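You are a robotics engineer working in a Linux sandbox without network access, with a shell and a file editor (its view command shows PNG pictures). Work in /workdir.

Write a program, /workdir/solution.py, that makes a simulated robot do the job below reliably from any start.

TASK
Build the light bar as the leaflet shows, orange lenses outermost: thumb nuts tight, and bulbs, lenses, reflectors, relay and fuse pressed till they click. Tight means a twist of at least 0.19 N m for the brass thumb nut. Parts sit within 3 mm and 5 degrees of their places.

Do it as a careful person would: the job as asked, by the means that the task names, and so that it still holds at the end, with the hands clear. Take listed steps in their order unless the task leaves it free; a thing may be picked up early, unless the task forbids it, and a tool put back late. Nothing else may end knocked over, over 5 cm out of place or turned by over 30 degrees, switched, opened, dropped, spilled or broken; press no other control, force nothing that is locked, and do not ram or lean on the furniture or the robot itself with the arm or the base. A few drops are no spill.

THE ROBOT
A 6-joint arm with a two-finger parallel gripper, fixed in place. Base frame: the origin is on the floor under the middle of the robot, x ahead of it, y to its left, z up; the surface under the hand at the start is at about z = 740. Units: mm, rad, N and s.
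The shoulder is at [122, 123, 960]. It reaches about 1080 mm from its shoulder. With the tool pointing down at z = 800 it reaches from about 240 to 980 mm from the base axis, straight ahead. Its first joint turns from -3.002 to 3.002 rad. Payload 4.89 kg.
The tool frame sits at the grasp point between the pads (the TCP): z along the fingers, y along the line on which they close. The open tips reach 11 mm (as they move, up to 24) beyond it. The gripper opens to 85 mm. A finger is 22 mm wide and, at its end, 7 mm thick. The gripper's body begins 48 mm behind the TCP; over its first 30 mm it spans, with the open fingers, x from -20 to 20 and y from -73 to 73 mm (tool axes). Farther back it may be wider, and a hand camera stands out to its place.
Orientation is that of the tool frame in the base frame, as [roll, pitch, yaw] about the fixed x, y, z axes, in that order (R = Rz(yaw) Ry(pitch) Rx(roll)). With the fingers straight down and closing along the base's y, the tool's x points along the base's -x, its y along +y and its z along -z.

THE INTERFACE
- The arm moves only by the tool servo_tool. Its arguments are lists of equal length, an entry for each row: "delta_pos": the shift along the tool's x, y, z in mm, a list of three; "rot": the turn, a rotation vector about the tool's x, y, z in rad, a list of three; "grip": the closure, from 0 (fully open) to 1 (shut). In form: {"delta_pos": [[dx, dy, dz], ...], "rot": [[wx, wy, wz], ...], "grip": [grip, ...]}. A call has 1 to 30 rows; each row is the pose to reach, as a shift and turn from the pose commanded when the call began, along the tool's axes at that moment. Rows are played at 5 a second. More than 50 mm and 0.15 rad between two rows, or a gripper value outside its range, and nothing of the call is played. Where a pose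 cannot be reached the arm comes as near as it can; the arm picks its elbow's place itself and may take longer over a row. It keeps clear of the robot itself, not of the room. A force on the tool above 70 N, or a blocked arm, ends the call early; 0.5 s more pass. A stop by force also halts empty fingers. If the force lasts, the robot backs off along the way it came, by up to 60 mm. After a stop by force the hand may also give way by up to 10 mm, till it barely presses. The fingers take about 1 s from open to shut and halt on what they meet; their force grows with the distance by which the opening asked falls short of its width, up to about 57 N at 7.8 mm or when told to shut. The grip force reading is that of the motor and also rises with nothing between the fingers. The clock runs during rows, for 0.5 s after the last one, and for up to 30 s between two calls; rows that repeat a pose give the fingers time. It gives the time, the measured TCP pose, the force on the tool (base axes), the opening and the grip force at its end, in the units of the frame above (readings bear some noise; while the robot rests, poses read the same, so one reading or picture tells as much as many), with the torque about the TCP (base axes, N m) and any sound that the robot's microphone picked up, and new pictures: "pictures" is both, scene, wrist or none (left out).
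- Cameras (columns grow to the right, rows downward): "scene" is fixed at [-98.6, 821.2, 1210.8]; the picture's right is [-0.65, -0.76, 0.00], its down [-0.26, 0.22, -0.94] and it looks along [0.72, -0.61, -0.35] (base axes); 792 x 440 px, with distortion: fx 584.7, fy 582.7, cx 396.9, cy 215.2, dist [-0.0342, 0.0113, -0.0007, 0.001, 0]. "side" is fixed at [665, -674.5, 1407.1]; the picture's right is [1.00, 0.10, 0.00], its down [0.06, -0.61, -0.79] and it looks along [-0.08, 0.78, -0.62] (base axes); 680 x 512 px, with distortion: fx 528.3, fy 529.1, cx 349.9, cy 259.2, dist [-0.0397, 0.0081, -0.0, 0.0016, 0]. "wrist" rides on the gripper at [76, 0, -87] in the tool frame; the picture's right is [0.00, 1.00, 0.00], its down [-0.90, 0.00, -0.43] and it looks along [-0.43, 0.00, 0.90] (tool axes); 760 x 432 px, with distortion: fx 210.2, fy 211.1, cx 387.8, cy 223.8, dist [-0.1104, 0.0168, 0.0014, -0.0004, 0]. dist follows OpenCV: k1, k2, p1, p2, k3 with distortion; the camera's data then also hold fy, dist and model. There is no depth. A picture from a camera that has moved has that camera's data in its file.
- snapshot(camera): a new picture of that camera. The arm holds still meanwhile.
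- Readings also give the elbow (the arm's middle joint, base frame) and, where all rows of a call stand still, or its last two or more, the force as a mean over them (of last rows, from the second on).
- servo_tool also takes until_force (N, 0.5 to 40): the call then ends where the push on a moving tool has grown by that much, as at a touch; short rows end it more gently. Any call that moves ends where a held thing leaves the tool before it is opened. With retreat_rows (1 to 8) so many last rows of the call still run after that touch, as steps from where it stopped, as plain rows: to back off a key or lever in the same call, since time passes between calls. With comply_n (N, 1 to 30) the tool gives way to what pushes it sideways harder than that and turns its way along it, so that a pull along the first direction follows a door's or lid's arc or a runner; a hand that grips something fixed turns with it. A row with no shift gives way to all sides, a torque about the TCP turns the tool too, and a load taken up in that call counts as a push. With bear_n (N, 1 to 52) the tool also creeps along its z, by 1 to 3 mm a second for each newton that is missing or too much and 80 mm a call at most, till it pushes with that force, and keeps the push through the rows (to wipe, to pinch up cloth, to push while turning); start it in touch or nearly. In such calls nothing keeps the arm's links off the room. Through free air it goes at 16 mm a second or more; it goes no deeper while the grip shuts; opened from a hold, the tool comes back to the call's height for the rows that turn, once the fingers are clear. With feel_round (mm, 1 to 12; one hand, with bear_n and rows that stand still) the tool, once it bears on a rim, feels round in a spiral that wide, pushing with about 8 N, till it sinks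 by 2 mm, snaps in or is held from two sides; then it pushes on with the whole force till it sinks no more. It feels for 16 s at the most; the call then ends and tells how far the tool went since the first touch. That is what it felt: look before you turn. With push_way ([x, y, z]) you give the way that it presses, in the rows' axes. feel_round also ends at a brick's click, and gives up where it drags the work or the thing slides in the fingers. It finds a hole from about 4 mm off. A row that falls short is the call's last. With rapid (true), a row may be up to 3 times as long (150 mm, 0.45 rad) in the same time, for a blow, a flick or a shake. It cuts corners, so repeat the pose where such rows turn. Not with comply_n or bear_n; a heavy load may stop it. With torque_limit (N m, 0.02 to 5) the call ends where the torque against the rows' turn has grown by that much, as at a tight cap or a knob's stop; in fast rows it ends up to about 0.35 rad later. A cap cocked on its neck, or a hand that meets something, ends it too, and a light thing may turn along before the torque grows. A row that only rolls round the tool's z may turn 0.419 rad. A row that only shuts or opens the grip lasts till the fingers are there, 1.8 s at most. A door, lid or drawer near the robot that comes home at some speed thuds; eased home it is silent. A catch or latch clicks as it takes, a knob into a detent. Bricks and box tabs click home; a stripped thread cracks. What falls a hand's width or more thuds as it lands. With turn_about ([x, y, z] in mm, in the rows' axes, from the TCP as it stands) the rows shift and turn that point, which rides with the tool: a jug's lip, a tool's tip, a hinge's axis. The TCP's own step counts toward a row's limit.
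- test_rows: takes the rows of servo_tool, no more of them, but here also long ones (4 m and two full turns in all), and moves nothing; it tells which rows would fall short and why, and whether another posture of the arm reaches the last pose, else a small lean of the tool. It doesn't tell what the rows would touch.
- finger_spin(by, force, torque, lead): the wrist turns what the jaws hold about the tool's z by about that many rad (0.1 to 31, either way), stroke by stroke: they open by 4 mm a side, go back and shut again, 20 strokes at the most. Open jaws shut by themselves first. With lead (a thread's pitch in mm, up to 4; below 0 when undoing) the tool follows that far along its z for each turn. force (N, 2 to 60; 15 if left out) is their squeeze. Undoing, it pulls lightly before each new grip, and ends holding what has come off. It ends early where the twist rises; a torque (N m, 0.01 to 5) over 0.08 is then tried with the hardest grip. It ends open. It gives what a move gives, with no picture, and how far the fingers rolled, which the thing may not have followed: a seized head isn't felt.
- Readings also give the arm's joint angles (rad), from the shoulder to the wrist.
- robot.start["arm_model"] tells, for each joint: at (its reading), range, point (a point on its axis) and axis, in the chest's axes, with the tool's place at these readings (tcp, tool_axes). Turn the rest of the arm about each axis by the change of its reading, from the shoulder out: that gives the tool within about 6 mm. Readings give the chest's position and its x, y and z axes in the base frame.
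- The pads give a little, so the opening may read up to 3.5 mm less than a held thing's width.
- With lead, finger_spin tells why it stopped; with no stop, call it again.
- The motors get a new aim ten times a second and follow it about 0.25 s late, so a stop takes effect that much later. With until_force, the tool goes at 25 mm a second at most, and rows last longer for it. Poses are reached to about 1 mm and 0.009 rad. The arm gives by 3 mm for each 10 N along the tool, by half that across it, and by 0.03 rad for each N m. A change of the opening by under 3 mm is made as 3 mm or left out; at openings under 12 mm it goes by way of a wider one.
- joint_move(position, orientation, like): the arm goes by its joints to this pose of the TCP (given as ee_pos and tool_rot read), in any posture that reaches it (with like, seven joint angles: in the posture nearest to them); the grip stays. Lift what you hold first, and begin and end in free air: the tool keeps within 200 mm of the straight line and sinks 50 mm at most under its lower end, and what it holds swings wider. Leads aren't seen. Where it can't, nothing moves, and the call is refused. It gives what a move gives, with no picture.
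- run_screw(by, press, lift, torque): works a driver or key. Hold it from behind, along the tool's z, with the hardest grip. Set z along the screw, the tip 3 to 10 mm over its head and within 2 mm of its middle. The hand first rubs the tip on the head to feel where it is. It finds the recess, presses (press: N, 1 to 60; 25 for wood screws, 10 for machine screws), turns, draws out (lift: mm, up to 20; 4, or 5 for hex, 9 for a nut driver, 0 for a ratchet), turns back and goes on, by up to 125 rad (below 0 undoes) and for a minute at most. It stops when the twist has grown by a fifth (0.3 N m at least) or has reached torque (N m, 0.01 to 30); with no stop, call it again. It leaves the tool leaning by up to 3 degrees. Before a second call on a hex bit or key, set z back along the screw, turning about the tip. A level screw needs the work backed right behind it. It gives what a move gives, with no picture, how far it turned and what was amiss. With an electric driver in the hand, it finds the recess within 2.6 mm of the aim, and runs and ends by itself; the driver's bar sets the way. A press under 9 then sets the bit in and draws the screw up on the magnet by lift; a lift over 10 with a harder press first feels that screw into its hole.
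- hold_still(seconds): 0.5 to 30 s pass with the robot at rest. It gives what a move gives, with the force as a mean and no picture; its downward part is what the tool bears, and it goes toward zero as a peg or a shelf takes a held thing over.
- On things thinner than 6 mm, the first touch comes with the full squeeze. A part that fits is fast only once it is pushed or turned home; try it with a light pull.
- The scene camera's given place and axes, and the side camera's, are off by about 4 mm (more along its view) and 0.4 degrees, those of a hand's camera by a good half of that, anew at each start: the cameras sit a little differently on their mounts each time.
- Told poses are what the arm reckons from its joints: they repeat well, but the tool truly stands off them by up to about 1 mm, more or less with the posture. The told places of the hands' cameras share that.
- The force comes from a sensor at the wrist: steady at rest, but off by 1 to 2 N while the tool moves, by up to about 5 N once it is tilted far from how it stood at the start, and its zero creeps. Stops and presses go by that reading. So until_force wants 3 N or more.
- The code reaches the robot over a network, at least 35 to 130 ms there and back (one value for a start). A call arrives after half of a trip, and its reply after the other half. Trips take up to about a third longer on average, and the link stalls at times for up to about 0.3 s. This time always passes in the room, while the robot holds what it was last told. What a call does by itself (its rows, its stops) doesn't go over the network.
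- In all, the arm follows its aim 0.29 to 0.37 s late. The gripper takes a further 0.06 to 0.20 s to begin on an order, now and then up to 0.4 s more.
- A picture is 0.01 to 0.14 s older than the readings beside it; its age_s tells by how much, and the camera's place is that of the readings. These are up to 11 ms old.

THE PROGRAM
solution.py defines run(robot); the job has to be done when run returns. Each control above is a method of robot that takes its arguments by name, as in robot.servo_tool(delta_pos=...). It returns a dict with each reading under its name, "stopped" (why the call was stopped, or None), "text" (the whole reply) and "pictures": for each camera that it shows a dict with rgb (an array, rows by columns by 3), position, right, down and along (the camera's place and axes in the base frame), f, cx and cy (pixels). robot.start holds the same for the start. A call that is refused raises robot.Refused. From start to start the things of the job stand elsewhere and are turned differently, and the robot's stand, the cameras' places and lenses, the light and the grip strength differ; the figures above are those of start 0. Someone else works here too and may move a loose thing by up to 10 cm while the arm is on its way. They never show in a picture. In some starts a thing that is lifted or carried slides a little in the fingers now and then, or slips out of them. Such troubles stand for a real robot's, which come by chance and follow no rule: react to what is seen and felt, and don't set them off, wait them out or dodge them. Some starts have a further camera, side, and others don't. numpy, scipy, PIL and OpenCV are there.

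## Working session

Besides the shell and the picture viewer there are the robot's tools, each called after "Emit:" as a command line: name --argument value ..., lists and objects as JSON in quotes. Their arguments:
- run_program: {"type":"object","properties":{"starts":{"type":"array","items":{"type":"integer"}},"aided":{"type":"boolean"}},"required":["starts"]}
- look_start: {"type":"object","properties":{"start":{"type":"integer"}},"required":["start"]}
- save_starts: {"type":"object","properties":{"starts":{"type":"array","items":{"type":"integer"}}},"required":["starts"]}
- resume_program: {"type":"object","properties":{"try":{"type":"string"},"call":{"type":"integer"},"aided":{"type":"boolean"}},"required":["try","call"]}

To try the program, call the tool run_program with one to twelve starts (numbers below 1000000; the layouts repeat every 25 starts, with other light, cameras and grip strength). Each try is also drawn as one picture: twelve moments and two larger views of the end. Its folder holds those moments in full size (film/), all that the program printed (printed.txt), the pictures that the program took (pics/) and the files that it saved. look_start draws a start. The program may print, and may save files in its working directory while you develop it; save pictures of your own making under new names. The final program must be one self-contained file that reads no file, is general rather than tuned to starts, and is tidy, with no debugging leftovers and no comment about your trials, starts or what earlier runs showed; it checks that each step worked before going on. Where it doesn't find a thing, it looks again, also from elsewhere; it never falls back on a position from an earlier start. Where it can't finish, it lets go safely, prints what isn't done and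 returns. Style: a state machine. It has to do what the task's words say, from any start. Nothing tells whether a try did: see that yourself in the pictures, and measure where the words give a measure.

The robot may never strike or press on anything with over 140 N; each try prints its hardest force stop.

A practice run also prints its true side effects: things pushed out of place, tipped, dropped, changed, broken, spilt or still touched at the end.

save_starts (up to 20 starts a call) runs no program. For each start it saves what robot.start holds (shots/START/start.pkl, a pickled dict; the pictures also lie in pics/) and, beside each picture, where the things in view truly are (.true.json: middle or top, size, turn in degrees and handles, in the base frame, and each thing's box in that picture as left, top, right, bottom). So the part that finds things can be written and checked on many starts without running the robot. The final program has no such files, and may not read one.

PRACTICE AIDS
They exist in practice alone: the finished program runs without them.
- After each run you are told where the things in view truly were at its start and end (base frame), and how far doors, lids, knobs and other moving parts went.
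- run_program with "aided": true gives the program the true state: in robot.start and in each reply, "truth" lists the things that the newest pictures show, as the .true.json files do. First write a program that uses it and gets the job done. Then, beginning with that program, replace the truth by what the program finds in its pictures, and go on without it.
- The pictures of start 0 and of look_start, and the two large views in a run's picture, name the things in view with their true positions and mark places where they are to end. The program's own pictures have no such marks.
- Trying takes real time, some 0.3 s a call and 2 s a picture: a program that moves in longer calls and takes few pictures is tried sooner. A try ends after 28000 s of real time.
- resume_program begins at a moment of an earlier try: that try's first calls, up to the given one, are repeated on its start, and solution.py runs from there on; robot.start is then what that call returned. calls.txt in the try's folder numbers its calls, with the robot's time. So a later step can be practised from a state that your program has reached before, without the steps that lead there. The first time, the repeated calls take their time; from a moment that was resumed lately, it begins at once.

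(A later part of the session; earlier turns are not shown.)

```bash
cd /workdir; cat > lib0.py <<'EOF'
import numpy as np, cv2, pickle, json
from scipy.spatial.transform import Rotation as Rot
def pose(r): return np.array(r['ee_pos'],float), Rot.from_euler('xyz',r['tool_rot']).as_matrix()
DOWN=np.array([[-1,0,0],[0,1,0],[0,0,-1.]])
def Rz(a): return Rot.from_euler('z',a).as_matrix()
def Ry(a): return Rot.from_euler('y',a).as_matrix()
def Rx(a): return Rot.from_euler('x',a).as_matrix()
class A:
    def __init__(s,robot):
        s.r=robot; s.last=robot.start; s.p,s.R=pose(robot.start); s.g=0
    def go(s,p,R=None,g=None,step=45,rs=0.14,**kw):
        p=np.array(p,float); R=s.R if R is None else R; g=s.g if g is None else g
        while True:
            d=s.R.T@(p-s.p); w=Rot.from_matrix(s.R.T@R).as_rotvec()
            n=max(1,int(np.ceil(max(np.linalg.norm(d)/step,np.linalg.norm(w)/rs))))
            m=min(n,30)
            s.last=s.r.servo_tool(delta_pos=[(d*(i+1)/n).tolist() for i in range(m)],rot=[(w*(i+1)/n).tolist() for i in range(m)],grip=[g]*m,**kw)
            s.p=s.p+s.R@d*m/n; s.R=s.R@Rot.from_rotvec(w*m/n).as_matrix(); s.g=g
            if s.last['stopped']:
                s.p,s.R=pose(s.last); print('STOP',s.last['text']); break
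            if m==n: break
        return s.last
EOF
cat lib0.py > solution.py; cat >> solution.py <<'EOF'
def run(robot):
    a=A(robot)
    r=a.go([700,177,1000]); print(r['text']); print(r.keys())
    # look at leaflet
    for p,t in [([800,180,960],0.7),([850,100,1000],0.7),([850,250,1000],0.7),([820,100,900],0.6),([820,250,900],0.6)]:
        r=a.go(p,Ry(-t)@DOWN); r=robot.snapshot(camera='wrist'); print(r['text'])
    print(r.keys()); print(r.get('truth'))
    for p in [[700,177,900],[700,177,820],[700,60,820],[700,300,820],[600,515,850],[780,515,830],[780,515,950],[780,-180,950],[780,-180,830],[600,-180,830]]:
        a.go(p,DOWN); r=robot.snapshot(camera='wrist'); print(p,[(t['name'],t['centre'],t['size'],t['yaw'],t['tilt']) for t in r.get('truth',[])])
EOF
python3 -c "
import cv2,pickle
s=pickle.load(open('shots/0/start.pkl','rb'))
im=s['pictures']['scene']['rgb'][80:250,195:415,::-1]
cv2.imwrite('v/a.png',cv2.resize(im,None,fx=5,fy=5,interpolation=cv2.INTER_CUBIC))
import numpy as np
def ray(p,u,v):
    K=np.array([[p['f'],0,p['cx']],[0,p['fy'],p['cy']],[0,0,1]])
    x,y=cv2.undistortPoints(np.array([[[u,v]]],float),K,p['dist'])[0,0]
    d=p['right']*x+p['down']*y+p['along']; return p['position'],d/np.linalg.norm(d)
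def tri(rs):
    A=sum(np.eye(3)-np.outer(d,d) for o,d in rs); b=sum((np.eye(3)-np.outer(d,d))@o for o,d in rs); return np.linalg.solve(A,b)
P=s['pictures']
print(tri([ray(P['scene'],208,104),ray(P['side'],596,111)]))
print(tri([ray(P['scene'],401,210),ray(P['side'],551,365)]))
print(tri([ray(P['scene'],245,248),ray(P['side'],497,222)]))
"
```

```text
[1049.451822    348.47617109 1010.03880159]
[940.33010772 -65.9224484  724.22157188]
[909.38549766 358.05876873 737.8956489 ]
```

View /workdir/v/a.png

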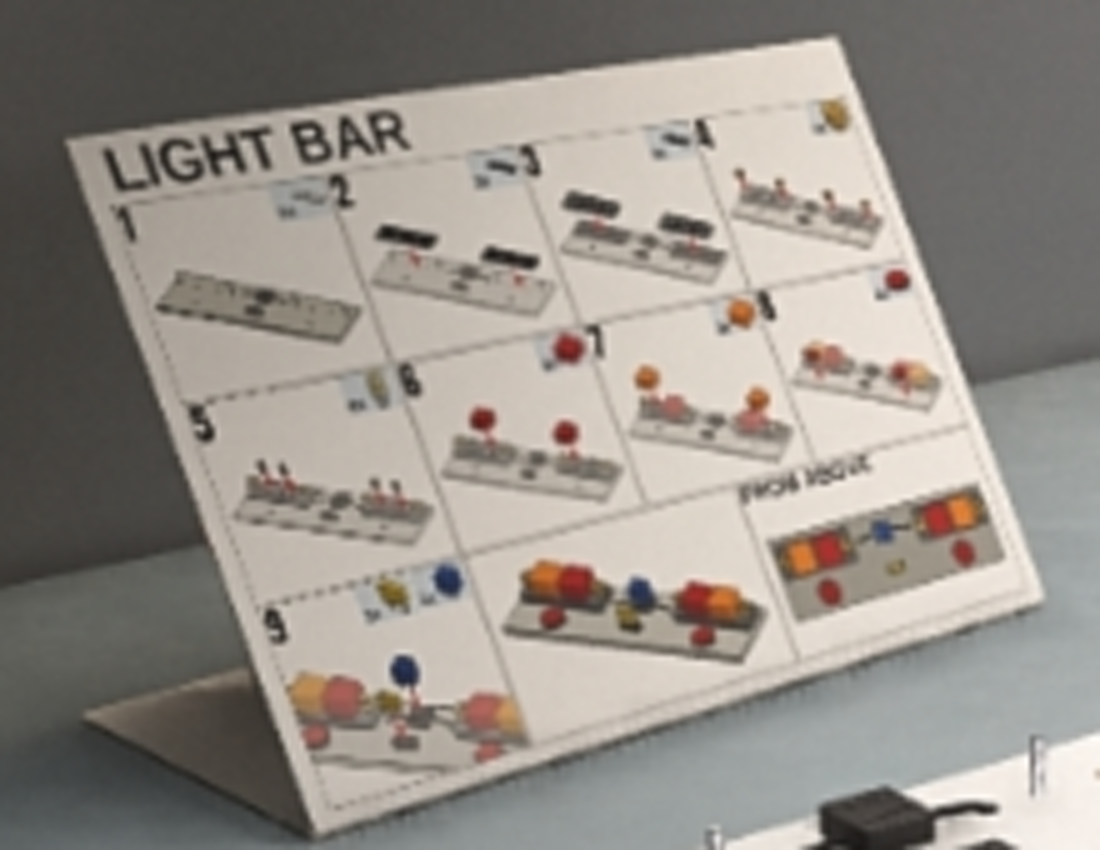

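```bash
cd /workdir; cat lib0.py > solution.py; cat >> solution.py <<'EOF'
def run(robot):
    a=A(robot)
    r=a.go([700,177,1000]); print(r['text']); print(r.keys())
    for p,t in [([930,60,900],0.7),([930,250,900],0.7),([885,250,810],0.6),([885,60,810],0.6)]:
        r=a.go(p,Ry(-t)@DOWN); r=robot.snapshot(camera='wrist'); print(r['text'])
    print(r.keys()); print(r.get('truth'))
    for p in [[700,177,900],[740,177,810],[740,60,810],[740,300,810],[620,515,820],[780,515,820],[780,515,950],[780,-180,950],[780,-180,820],[620,-180,820]]:
        a.go(p,DOWN); r=robot.snapshot(camera='wrist'); print(p,[(t['name'],t['centre'],t['size'],t['yaw'],t['tilt']) for t in r.get('truth',[])])
EOF
```

```text
(no output)
```

Emit:
run_program --starts '[0]' --aided true

```text
start 0: the program ran to its end; ended at 33 s after 29 calls; force stops 0; side effects: none; picture: runs/003_start0/film.png
truly, at the start (base frame, mm): white light bar middle [701.0, 177.0, 760.0], turned -92.0 degrees; black gasket middle [825.0, 515.0, 759.0], turned -90.0 degrees; grey lamp back middle [740.0, 515.0, 756.0], turned -90.0 degrees; black gasket middle [836.0, -186.0, 759.0], turned -93.0 degrees; grey lamp back middle [751.0, -182.0, 757.0], turned -93.0 degrees; brass thumb nut middle [593.0, 589.0, 758.0], turned -90.0 degrees; led bulb middle [805.0, 632.0, 747.0], turned 85.0 degrees; brass thumb nut middle [604.0, 490.0, 758.0], turned 83.0 degrees; led bulb middle [540.0, 418.0, 756.0], turned 25.0 degrees; orange lens middle [659.0, 588.0, 763.0], turned -90.0 degrees; red lens middle [659.0, 515.0, 763.0], turned -90.0 degrees; round reflector middle [659.0, 442.0, 754.0], turned -90.0 degrees; blue relay middle [547.0, 458.0, 763.0], turned -176.0 degrees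; brass thumb nut middle [539.0, -231.0, 758.0], turned -104.0 degrees; led bulb middle [564.0, -84.0, 756.0], turned -177.0 degrees; brass thumb nut middle [599.0, -120.0, 758.0], turned -94.0 degrees
truly, at the end (base frame, mm): white light bar middle [701.0, 177.0, 760.0], turned -92.0 degrees; black gasket middle [825.0, 515.0, 759.0], turned -90.0 degrees; grey lamp back middle [740.0, 515.0, 756.0], turned -90.0 degrees; black gasket middle [836.0, -186.0, 759.0], turned -93.0 degrees; grey lamp back middle [751.0, -182.0, 757.0], turned -93.0 degrees; brass thumb nut middle [593.0, 589.0, 758.0], turned -90.0 degrees; led bulb middle [805.0, 632.0, 747.0], turned 85.0 degrees; brass thumb nut middle [604.0, 490.0, 758.0], turned 83.0 degrees; led bulb middle [540.0, 418.0, 756.0], turned 25.0 degrees; orange lens middle [659.0, 588.0, 763.0], turned -90.0 degrees; red lens middle [659.0, 515.0, 763.0], turned -90.0 degrees; round reflector middle [659.0, 442.0, 754.0], turned -90.0 degrees; blue relay middle [547.0, 458.0, 763.0], turned -176.0 degrees; brass thumb nut middle [539.0, -231.0, 758.0], turned -104.0 degrees; led bulb middle [564.0, -84.0, 756.0], turned -177.0 degrees; brass thumb nut middle [599.0, -120.0, 758.0], turned -94.0 degrees
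8.0], -104.0, 0), ('led bulb', [564.0, -84.0, 756.0], [14.0, 14.0, 28.0], -177.0, 90), ('brass thumb nut', [599.0, -120.0, 758.0], [23.0, 23.0, 18.0], -94.0, 0)]
[780, -180, 820] [('white light bar', [701.0, 177.0, 760.0], [440.0, 130.0, 40.0], -92.0, 0), ('black gasket', [825.0, 515.0, 759.0], [148.0, 56.0, 4.0], -90.0, 0), ('grey lamp back', [740.0, 515.0, 756.0], [148.0, 56.0, 15.0], -90.0, 0), ('black gasket', [836.0, -186.0, 759.0], [148.0, 56.0, 4.0], -93.0, 0), ('grey lamp back', [751.0, -182.0, 757.0], [148.0, 56.0, 15.0], -93.0, 0), ('brass thumb nut', [593.0, 589.0, 758.0], [23.0, 23.0, 18.0], -90.0, 0), ('led bulb', [805.0, 632.0, 747.0], [14.0, 14.0, 28.0], 85.0, 90), ('brass thumb nut', [604.0, 490.0, 758.0], [23.0, 23.0, 18.0], 83.0, 0), ('led bulb', [540.0, 418.0, 756.0], [14.0, 14.0, 28.0], 25.0, 90), ('orange lens', [659.0, 588.0, 763.0], [44.0, 48.0, 29.0], -90.0, 0), ('red lens', [659.0, 515.0, 763.0], [44.0, 48.0, 29.0], -90.0, 0), ('round reflector', [659.0, 442.0, 754.0], [44.0, 44.0, 10.0], -90.0, 0), ('blue relay', [547.0, 458.0, 763.0], [28.0, 28.0, 37.0], -176.0, 90), ('brass thumb nut', [539.0, -231.0, 758.0], [23.0, 23.0, 18.0], -104.0, 0), ('led bulb', [564.0, -84.0, 756.0], [14.0, 14.0, 28.0], -177.0, 90), ('brass thumb nut', [599.0, -120.0, 758.0], [23.0, 23.0, 18.0], -94.0, 0)]
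[620, -180, 820] [('white light bar', [701.0, 177.0, 760.0], [440.0, 130.0, 40.0], -92.0, 0), ('black gasket', [825.0, 515.0, 759.0], [148.0, 56.0, 4.0], -90.0, 0), ('grey lamp back', [740.0, 515.0, 756.0], [148.0, 56.0, 15.0], -90.0, 0), ('black gasket', [836.0, -186.0, 759.0], [148.0, 56.0, 4.0], -93.0, 0), ('grey lamp back', [751.0, -182.0, 757.0], [148.0, 56.0, 15.0], -93.0, 0), ('brass thumb nut', [593.0, 589.0, 758.0], [23.0, 23.0, 18.0], -90.0, 0), ('led bulb', [805.0, 632.0, 747.0], [14.0, 14.0, 28.0], 85.0, 90), ('brass thumb nut', [604.0, 490.0, 758.0], [23.0, 23.0, 18.0], 83.0, 0), ('led bulb', [540.0, 418.0, 756.0], [14.0, 14.0, 28.0], 25.0, 90), ('orange lens', [659.0, 588.0, 763.0], [44.0, 48.0, 29.0], -90.0, 0), ('red lens', [659.0, 515.0, 763.0], [44.0, 48.0, 29.0], -90.0, 0), ('round reflector', [659.0, 442.0, 754.0], [44.0, 44.0, 10.0], -90.0, 0), ('blue relay', [547.0, 458.0, 763.0], [28.0, 28.0, 37.0], -176.0, 90), ('brass thumb nut', [539.0, -231.0, 758.0], [23.0, 23.0, 18.0], -104.0, 0), ('led bulb', [564.0, -84.0, 756.0], [14.0, 14.0, 28.0], -177.0, 90), ('brass thumb nut', [599.0, -120.0, 758.0], [23.0, 23.0, 18.0], -94.0, 0)]
```

```bash
cd /workdir; ls runs/003_start0 runs/003_start0/pics; head -c 2500 runs/003_start0/printed.txt; head -5 runs/003_start0/calls.txt
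cat > mont.py <<'EOF'
import sys,cv2,numpy as np
def mont(ims,cols,out):
    h=max(i.shape[0] for i in ims); w=max(i.shape[1] for i in ims)
    rows=(len(ims)+cols-1)//cols
    M=np.zeros((rows*h,cols*w,3),np.uint8)
    for k,i in enumerate(ims):
        if i.ndim==2: i=np.dstack([i]*3)
        M[k//cols*h:k//cols*h+i.shape[0],k%cols*w:k%cols*w+i.shape[1]]=i
    cv2.imwrite(out,M)
if __name__=='__main__':
    out,cols,sc,box=sys.argv[1:5]
    ims=[]
    for f in sys.argv[5:]:
        i=cv2.imread(f)
        if box!='-':
            l,t,r,b=map(int,box.split(',')); i=i[t:b,l:r]
        ims.append(cv2.resize(i,None,fx=float(sc),fy=float(sc),interpolation=cv2.INTER_CUBIC if float(sc)>1 else cv2.INTER_AREA))
    mont(ims,int(cols),out)
EOF
python3 mont.py v/a.png 2 1.7 140,0,640,340 $(ls runs/003_start0/pics/*wrist.png | sed -n 2,5p)
```

```text
runs/003_start0:
calls.txt
film
film.png
pics
printed.txt
solution.py

runs/003_start0/pics:
000_scene.json
000_scene.png
000_side.json
000_side.png
000_wrist.json
000_wrist.png
003_wrist.json
003_wrist.png
006_wrist.json
006_wrist.png
008_wrist.json
008_wrist.png
010_wrist.json
010_wrist.png
013_wrist.json
013_wrist.png
015_wrist.json
015_wrist.png
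017_wrist.json
017_wrist.png
020_wrist.json
020_wrist.png
022_wrist.json
022_wrist.png
024_wrist.json
024_wrist.png
027_wrist.json
027_wrist.png
029_wrist.json
029_wrist.png
032_wrist.json
032_wrist.png
034_wrist.json
034_wrist.png
time: 2.2
ee_pos: [700.0, 176.6, 1000.0]
tool_rot: [-3.14, 0.0, -3.141]
wrist_force: [-0.2, -0.7, -0.3]
moment: [0.07, -0.04, -0.01]
grip_width: 85.2
grasp_force: 0.1
joint angles: [0.066, 0.419, 0.0, 1.426, 1.843, 1.573, 0.066]
elbow: [231.9, 18.9, 1347.9]
joints allow a turn about the tool's z of: [2.967, -2.967]
chest position: [-0.0, 0.0, 960.0]
chest axes: [[1.0, 0.0001, 0.0], [-0.0001, 1.0, 0.0], [0.0, 0.0, 1.0]]
dict_keys(['stopped', 'text', 'time', 'ee_pos', 'tool_rot', 'wrist_force', 'moment', 'grip_width', 'grasp_force', 'joint angles', 'elbow', "joints allow a turn about the tool's z of", 'chest position', 'chest axes', 'truth', 'pictures'])
taken
taken
taken
taken
dict_keys(['stopped', 'text', 'taken', 'truth', 'pictures'])
[{'name': 'white light bar', 'centre': [701.0, 177.0, 760.0], 'size': [440.0, 130.0, 40.0], 'yaw': -92.0, 'tilt': 0, 'foot_top_z': [740.0, 780.0]}, {'name': 'black gasket', 'centre': [825.0, 515.0, 759.0], 'size': [148.0, 56.0, 4.0], 'yaw': -90.0, 'tilt': 0, 'foot_top_z': [757.0, 761.0]}, {'name': 'grey lamp back', 'centre': [740.0, 515.0, 756.0], 'size': [148.0, 56.0, 15.0], 'yaw': -90.0, 'tilt': 0, 'foot_top_z': [749.0, 764.0]}, {'name': 'black gasket', 'centre': [836.0, -186.0, 759.0], 'size': [148.0, 56.0, 4.0], 'yaw': -93.0, 'tilt': 0, 'foot_top_z': [757.0, 761.0]}, {'name': 'grey lamp back', 'centre': [751.0, -182.0, 757.0], 'size': [148.0, 56.0, 15.0], 'yaw': -93.0, 'tilt': 0, 'foot_top_z': [749.0, 764.0]}, {'name': 'brass thumb nut', 'centre': [593.0, 589.0, 758.0], 'size': [23.0, 23.0, 18.0], 'yaw': -90.0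, 'tilt': 0, 'foot_top_z': [749.0, 767.0]}, {'name': 'led bulb', 'centre': [805.0, 632.0, 747.0], 'size': [14.0, 14.0, 28.0], 'yaw': 85.0, 'tilt': 90, 'foot_top_z': [738.0, 755.0]}, {'name': 'brass thumb nut', 'centre': [604.0, 490.0, 758.0], 'size': [23.0, 23.0, 18.0], 'yaw': 83.0, 'tilt': 0, 'foot_top_z': [749.0, 767.0]}, {'name': 'led bulb', 'centre': [540.0, 418.0, 756.0], 'size': [14.0, 14.0, 28.0], 'yaw': 25.0, 'tilt': 90, 'foot_top_z': [747.0, 764.0]}, {'name': 'orange lens', 'centre': [659.0, 588.0, 763.0], 'size': [44.0, 48.0, 29.0], 'yaw': -90.0, 'tilt': 0, 'foot_top_z': [749.0, 778.0]}, {'name': 'red lens', 'centre': [659.0, 515.0, 763.0], 'size': [44.0, 48.0, 29.0], 'yaw': -90.0, 'tilt': 0, 'foot_top_z': [749.0, 778.0]}, {'name': 'round reflector', 'centre': [659.0, 442.0, 754.0], 'size': [44.0, 44.0, 10.0], 'yaw': -90.0, 'tilt': 0, 'foot_top_z': [749.0, 759.0]}, {'name': 'blue relay', 'centre': [547.0, 1 2.2 s servo_tool
2 4.3 s servo_tool
3 4.4 s snapshot
4 6.3 s servo_tool
5 6.3 s snapshot
```

View /workdir/v/a.png

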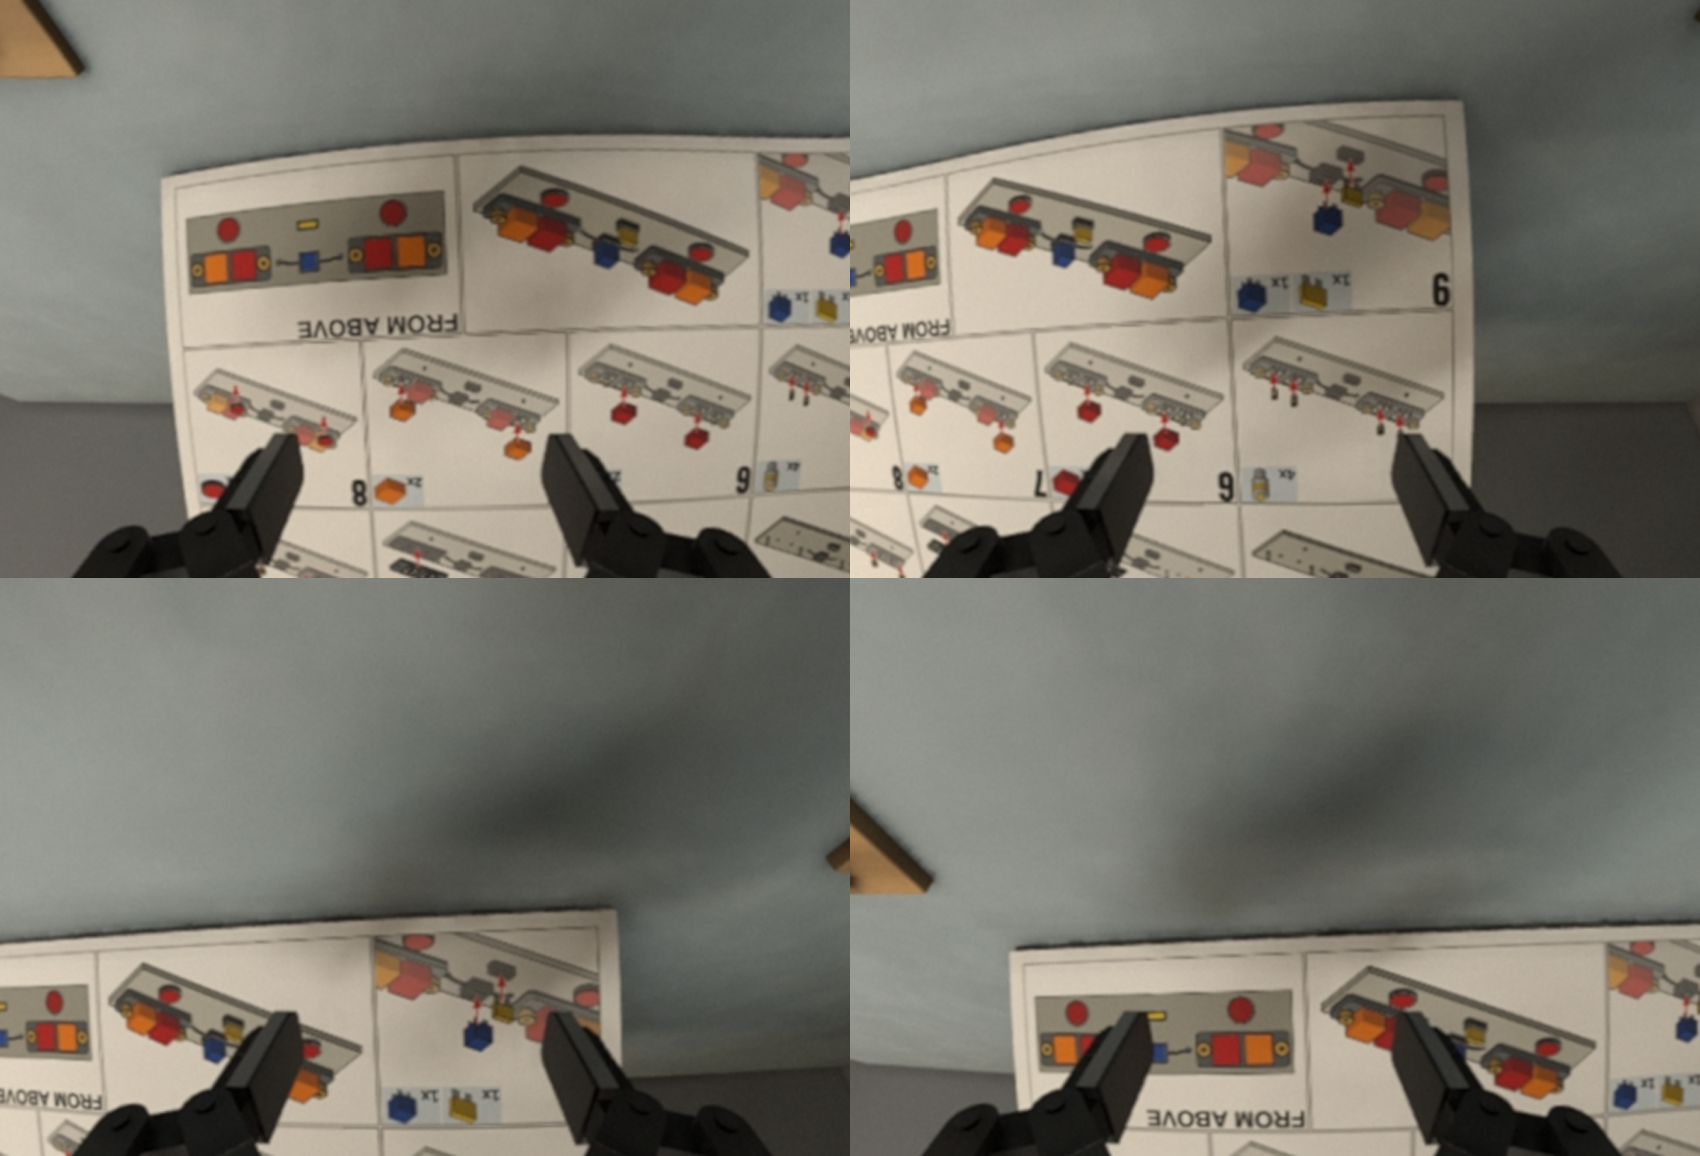

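```bash
cd /workdir; P=runs/003_start0/pics; python3 mont.py v/a.png 2 2 170,20,610,310 $P/015_wrist.png $P/017_wrist.png $P/022_wrist.png $P/024_wrist.png $P/032_wrist.png $P/034_wrist.png
```

```text
(no output)
```

View /workdir/v/a.png

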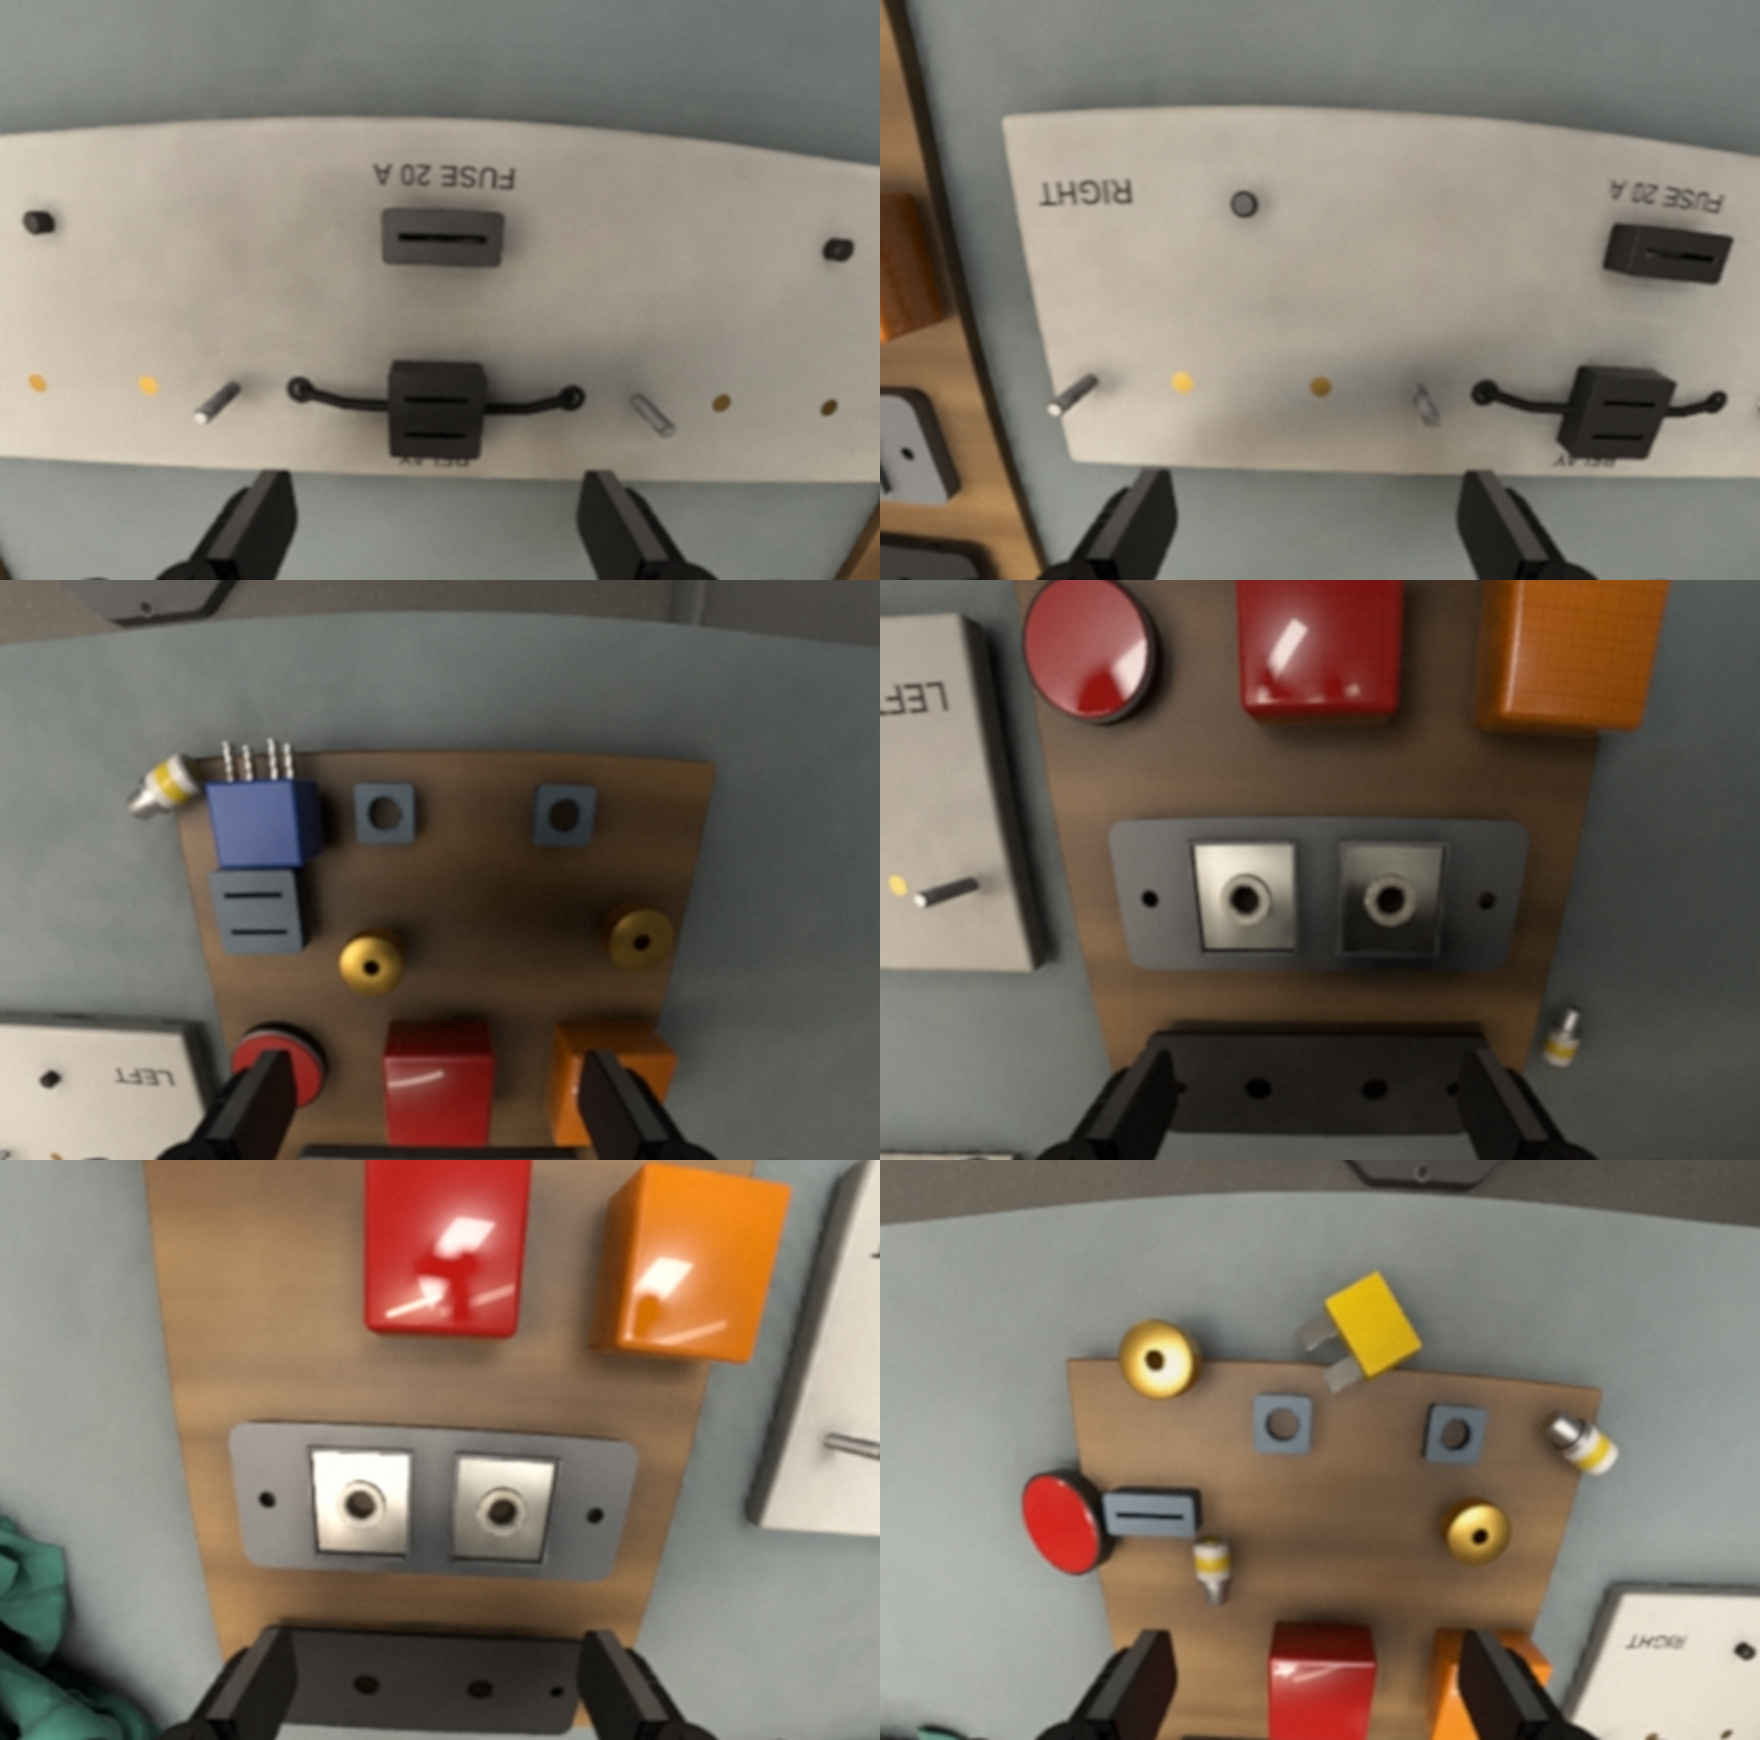

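```bash
cd /workdir; python3 mont.py v/a.png 4 0.72 - $(for s in 1 2 3 4 5 6 7 8 9 10 11 12; do echo shots/$s/pics/000_side.png; done);  python3 mont.py v/b.png 4 0.72 - $(for s in $(seq 13 24); do echo shots/$s/pics/000_side.png; done)
```

```text
(no output)
```

View /workdir/v/a.png

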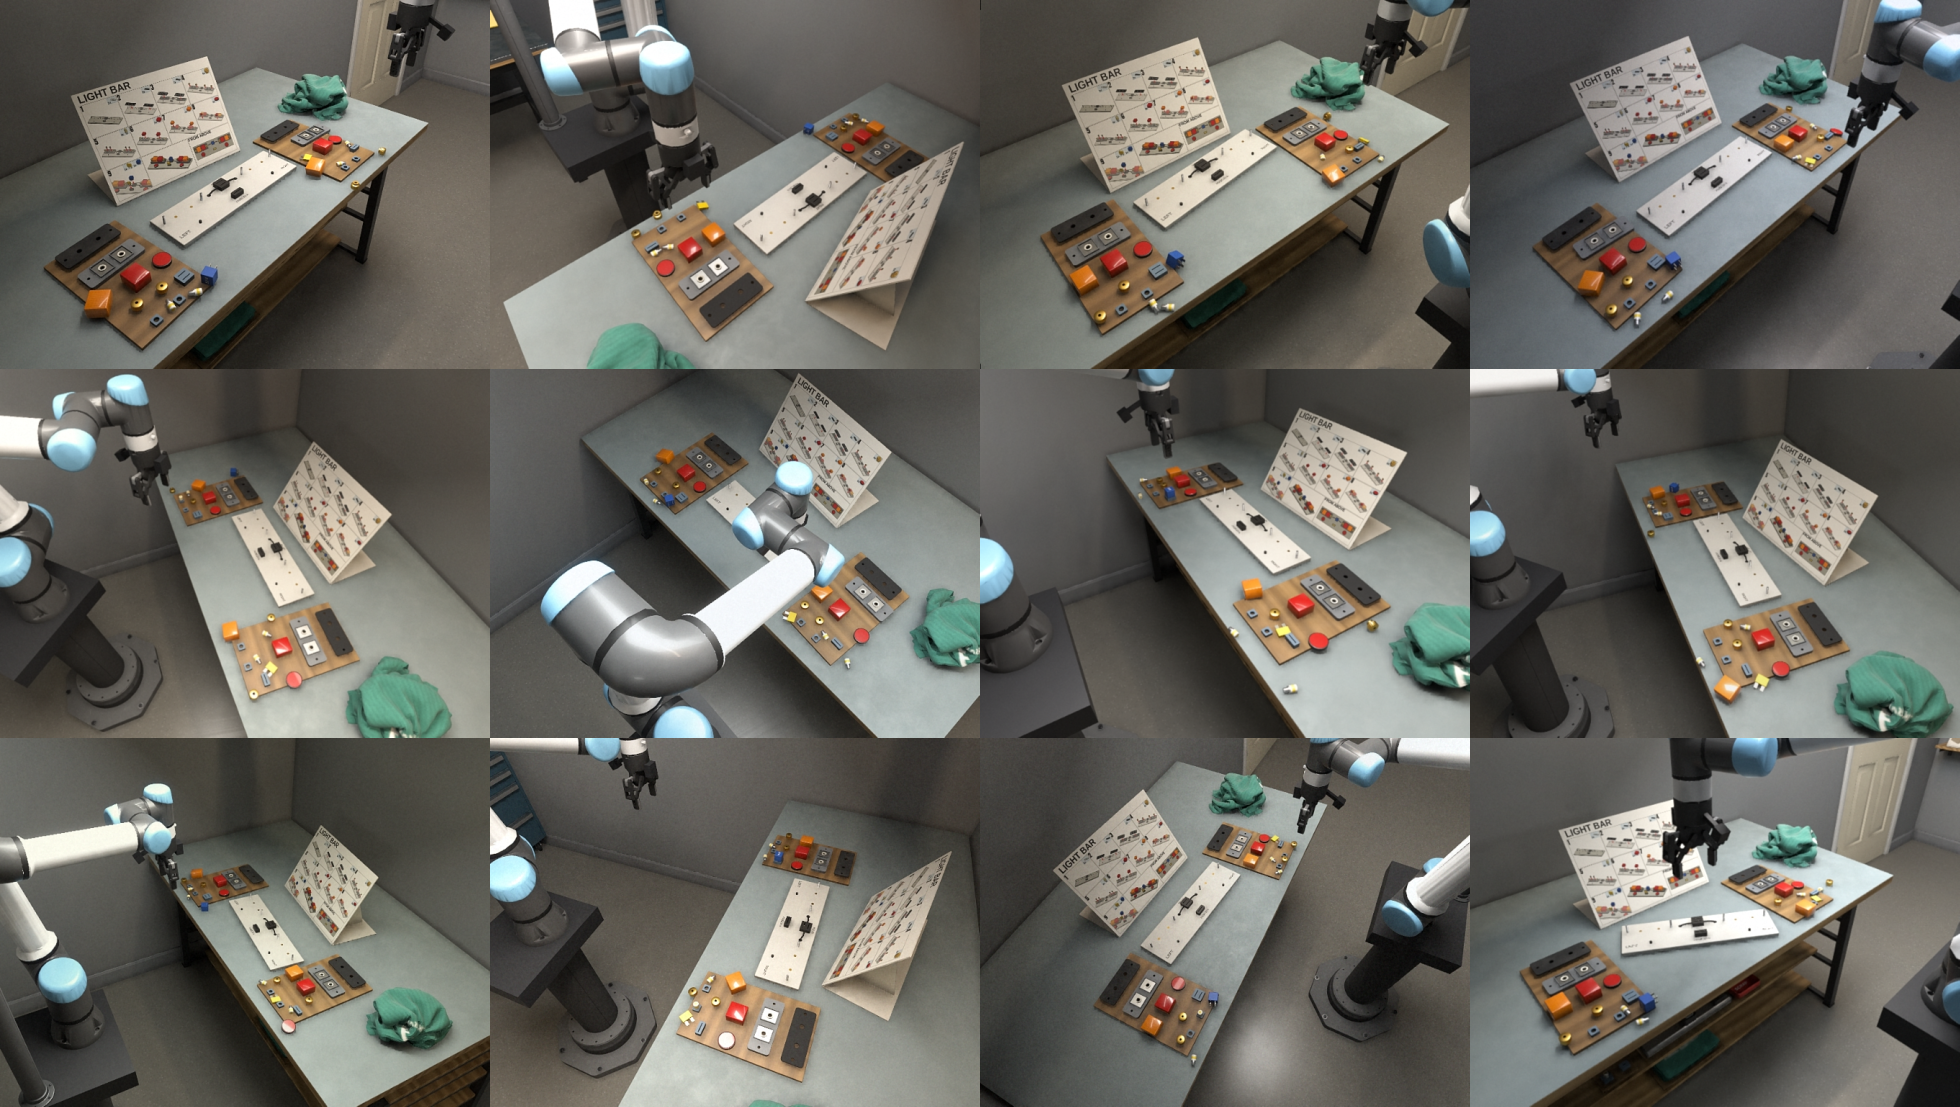

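View /workdir/v/b.png

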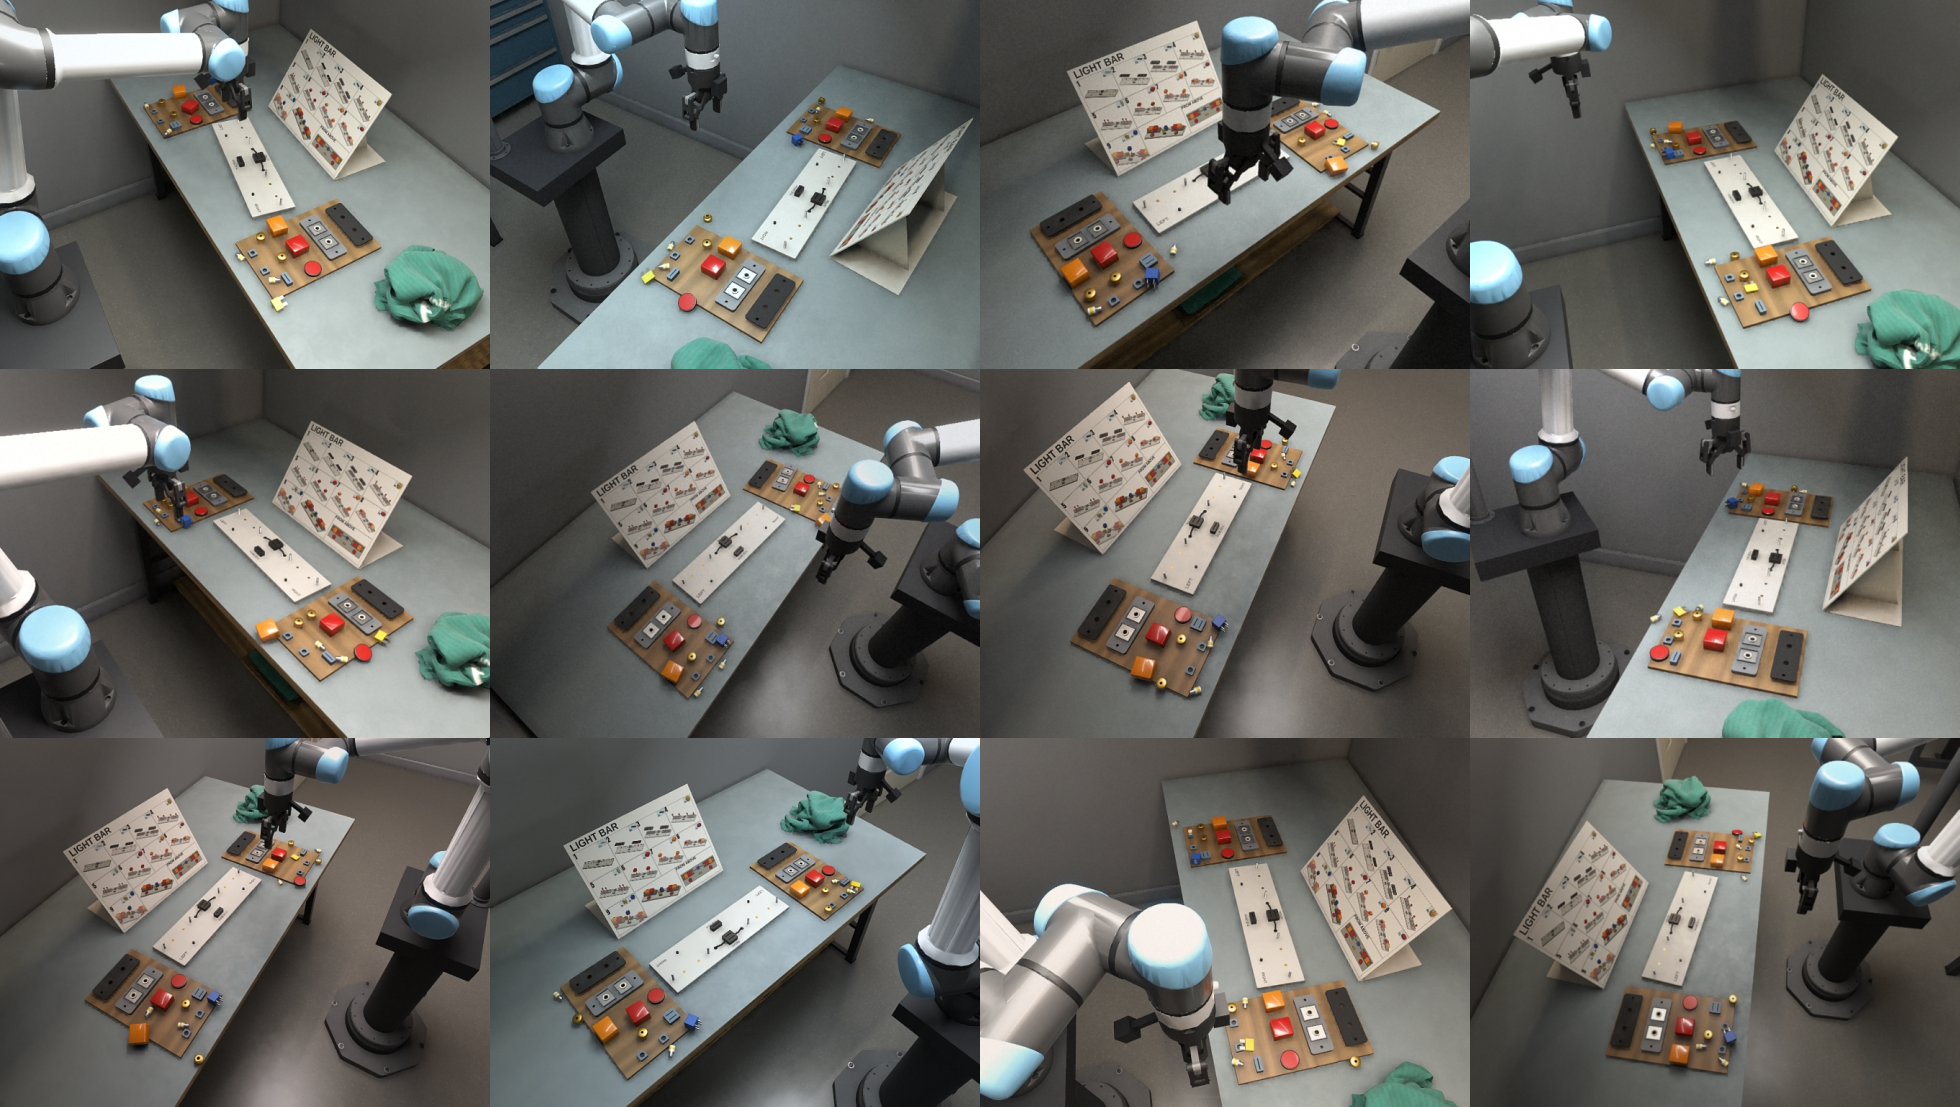

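```bash
cd /workdir; cat lib0.py > solution.py; cat >> solution.py <<'EOF'
import time
def run(robot):
    a=A(robot); T=robot.start['truth']; log=[]; t0=time.time()
    def shot(tag,p,R):
        a.go(p,R); r=robot.servo_tool(delta_pos=[[0,0,0]],rot=[[0,0,0]],grip=[a.g],pictures='wrist')
        log.append(dict(tag=tag,p=r['ee_pos'],rot=r['tool_rot'],q=r['joint angles'],w=r['grip_width'],pic=r['pictures']['wrist'],cmd=(a.p,a.R)))
        print(tag,np.round(np.array(r['ee_pos'])-a.p,1),round(time.time()-t0,1),r['grip_width'])
    bar=np.array(T[0]['centre'])
    def cam_at(tag,c,yaw,tilt=0):
        R=Rz(yaw)@Ry(-tilt)@DOWN
        shot(tag,np.array(c)-R@[76,0,-87],R)
    a.go([bar[0]-30,bar[1],950])
    if bar[0]<750:
        for z in (830,920):
            for yaw in (-2.4,-1.2,0,1.2,2.4):
                shot('bar',[bar[0],bar[1],z],Rz(yaw if z==830 else -yaw)@DOWN)
        for dy in (-200,-130,130,200):
            shot('bar',[bar[0]+70,bar[1]+dy,810],DOWN)
        for g in (0.2,0.4,0.6,0.8,0.9,1,0):
            a.g=g; a.go(a.p); shot('finger',[bar[0]-70,bar[1]+100,810],DOWN)
        for dy in (-140,0,140):
            cam_at('barlow',[bar[0]-120,bar[1]+dy,850],0,0.55)
        targets=[('bulb',540,418),('nut',604,490),('lens',659,515),('back',740,515),('fuse',528,-165),('refl',597,-272)]
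    else:
        targets=[('nutup',588,-42),('nutside',614,-250),('relay',650,458),('gasket',925,-135)]
    for n,x,y in targets:
        a.go([a.p[0],a.p[1],900]); a.go([x+60,y,900],DOWN)
        for dx,dy in ((0,0),(0,-80),(0,80)):
            cam_at(n,[x+dx,y+dy,888],0)
        for yaw in (-1.6,0,1.6,2.8 if y>0 else -2.6):
            a.go([a.p[0],a.p[1],880])
            cam_at(n,np.array([x,y,835])+Rz(yaw)@[-70,0,0],yaw,0.6)
    a.go([a.p[0],a.p[1],950])
    pickle.dump(log,open('log.pkl','wb'))
EOF
```

```text
(no output)
```

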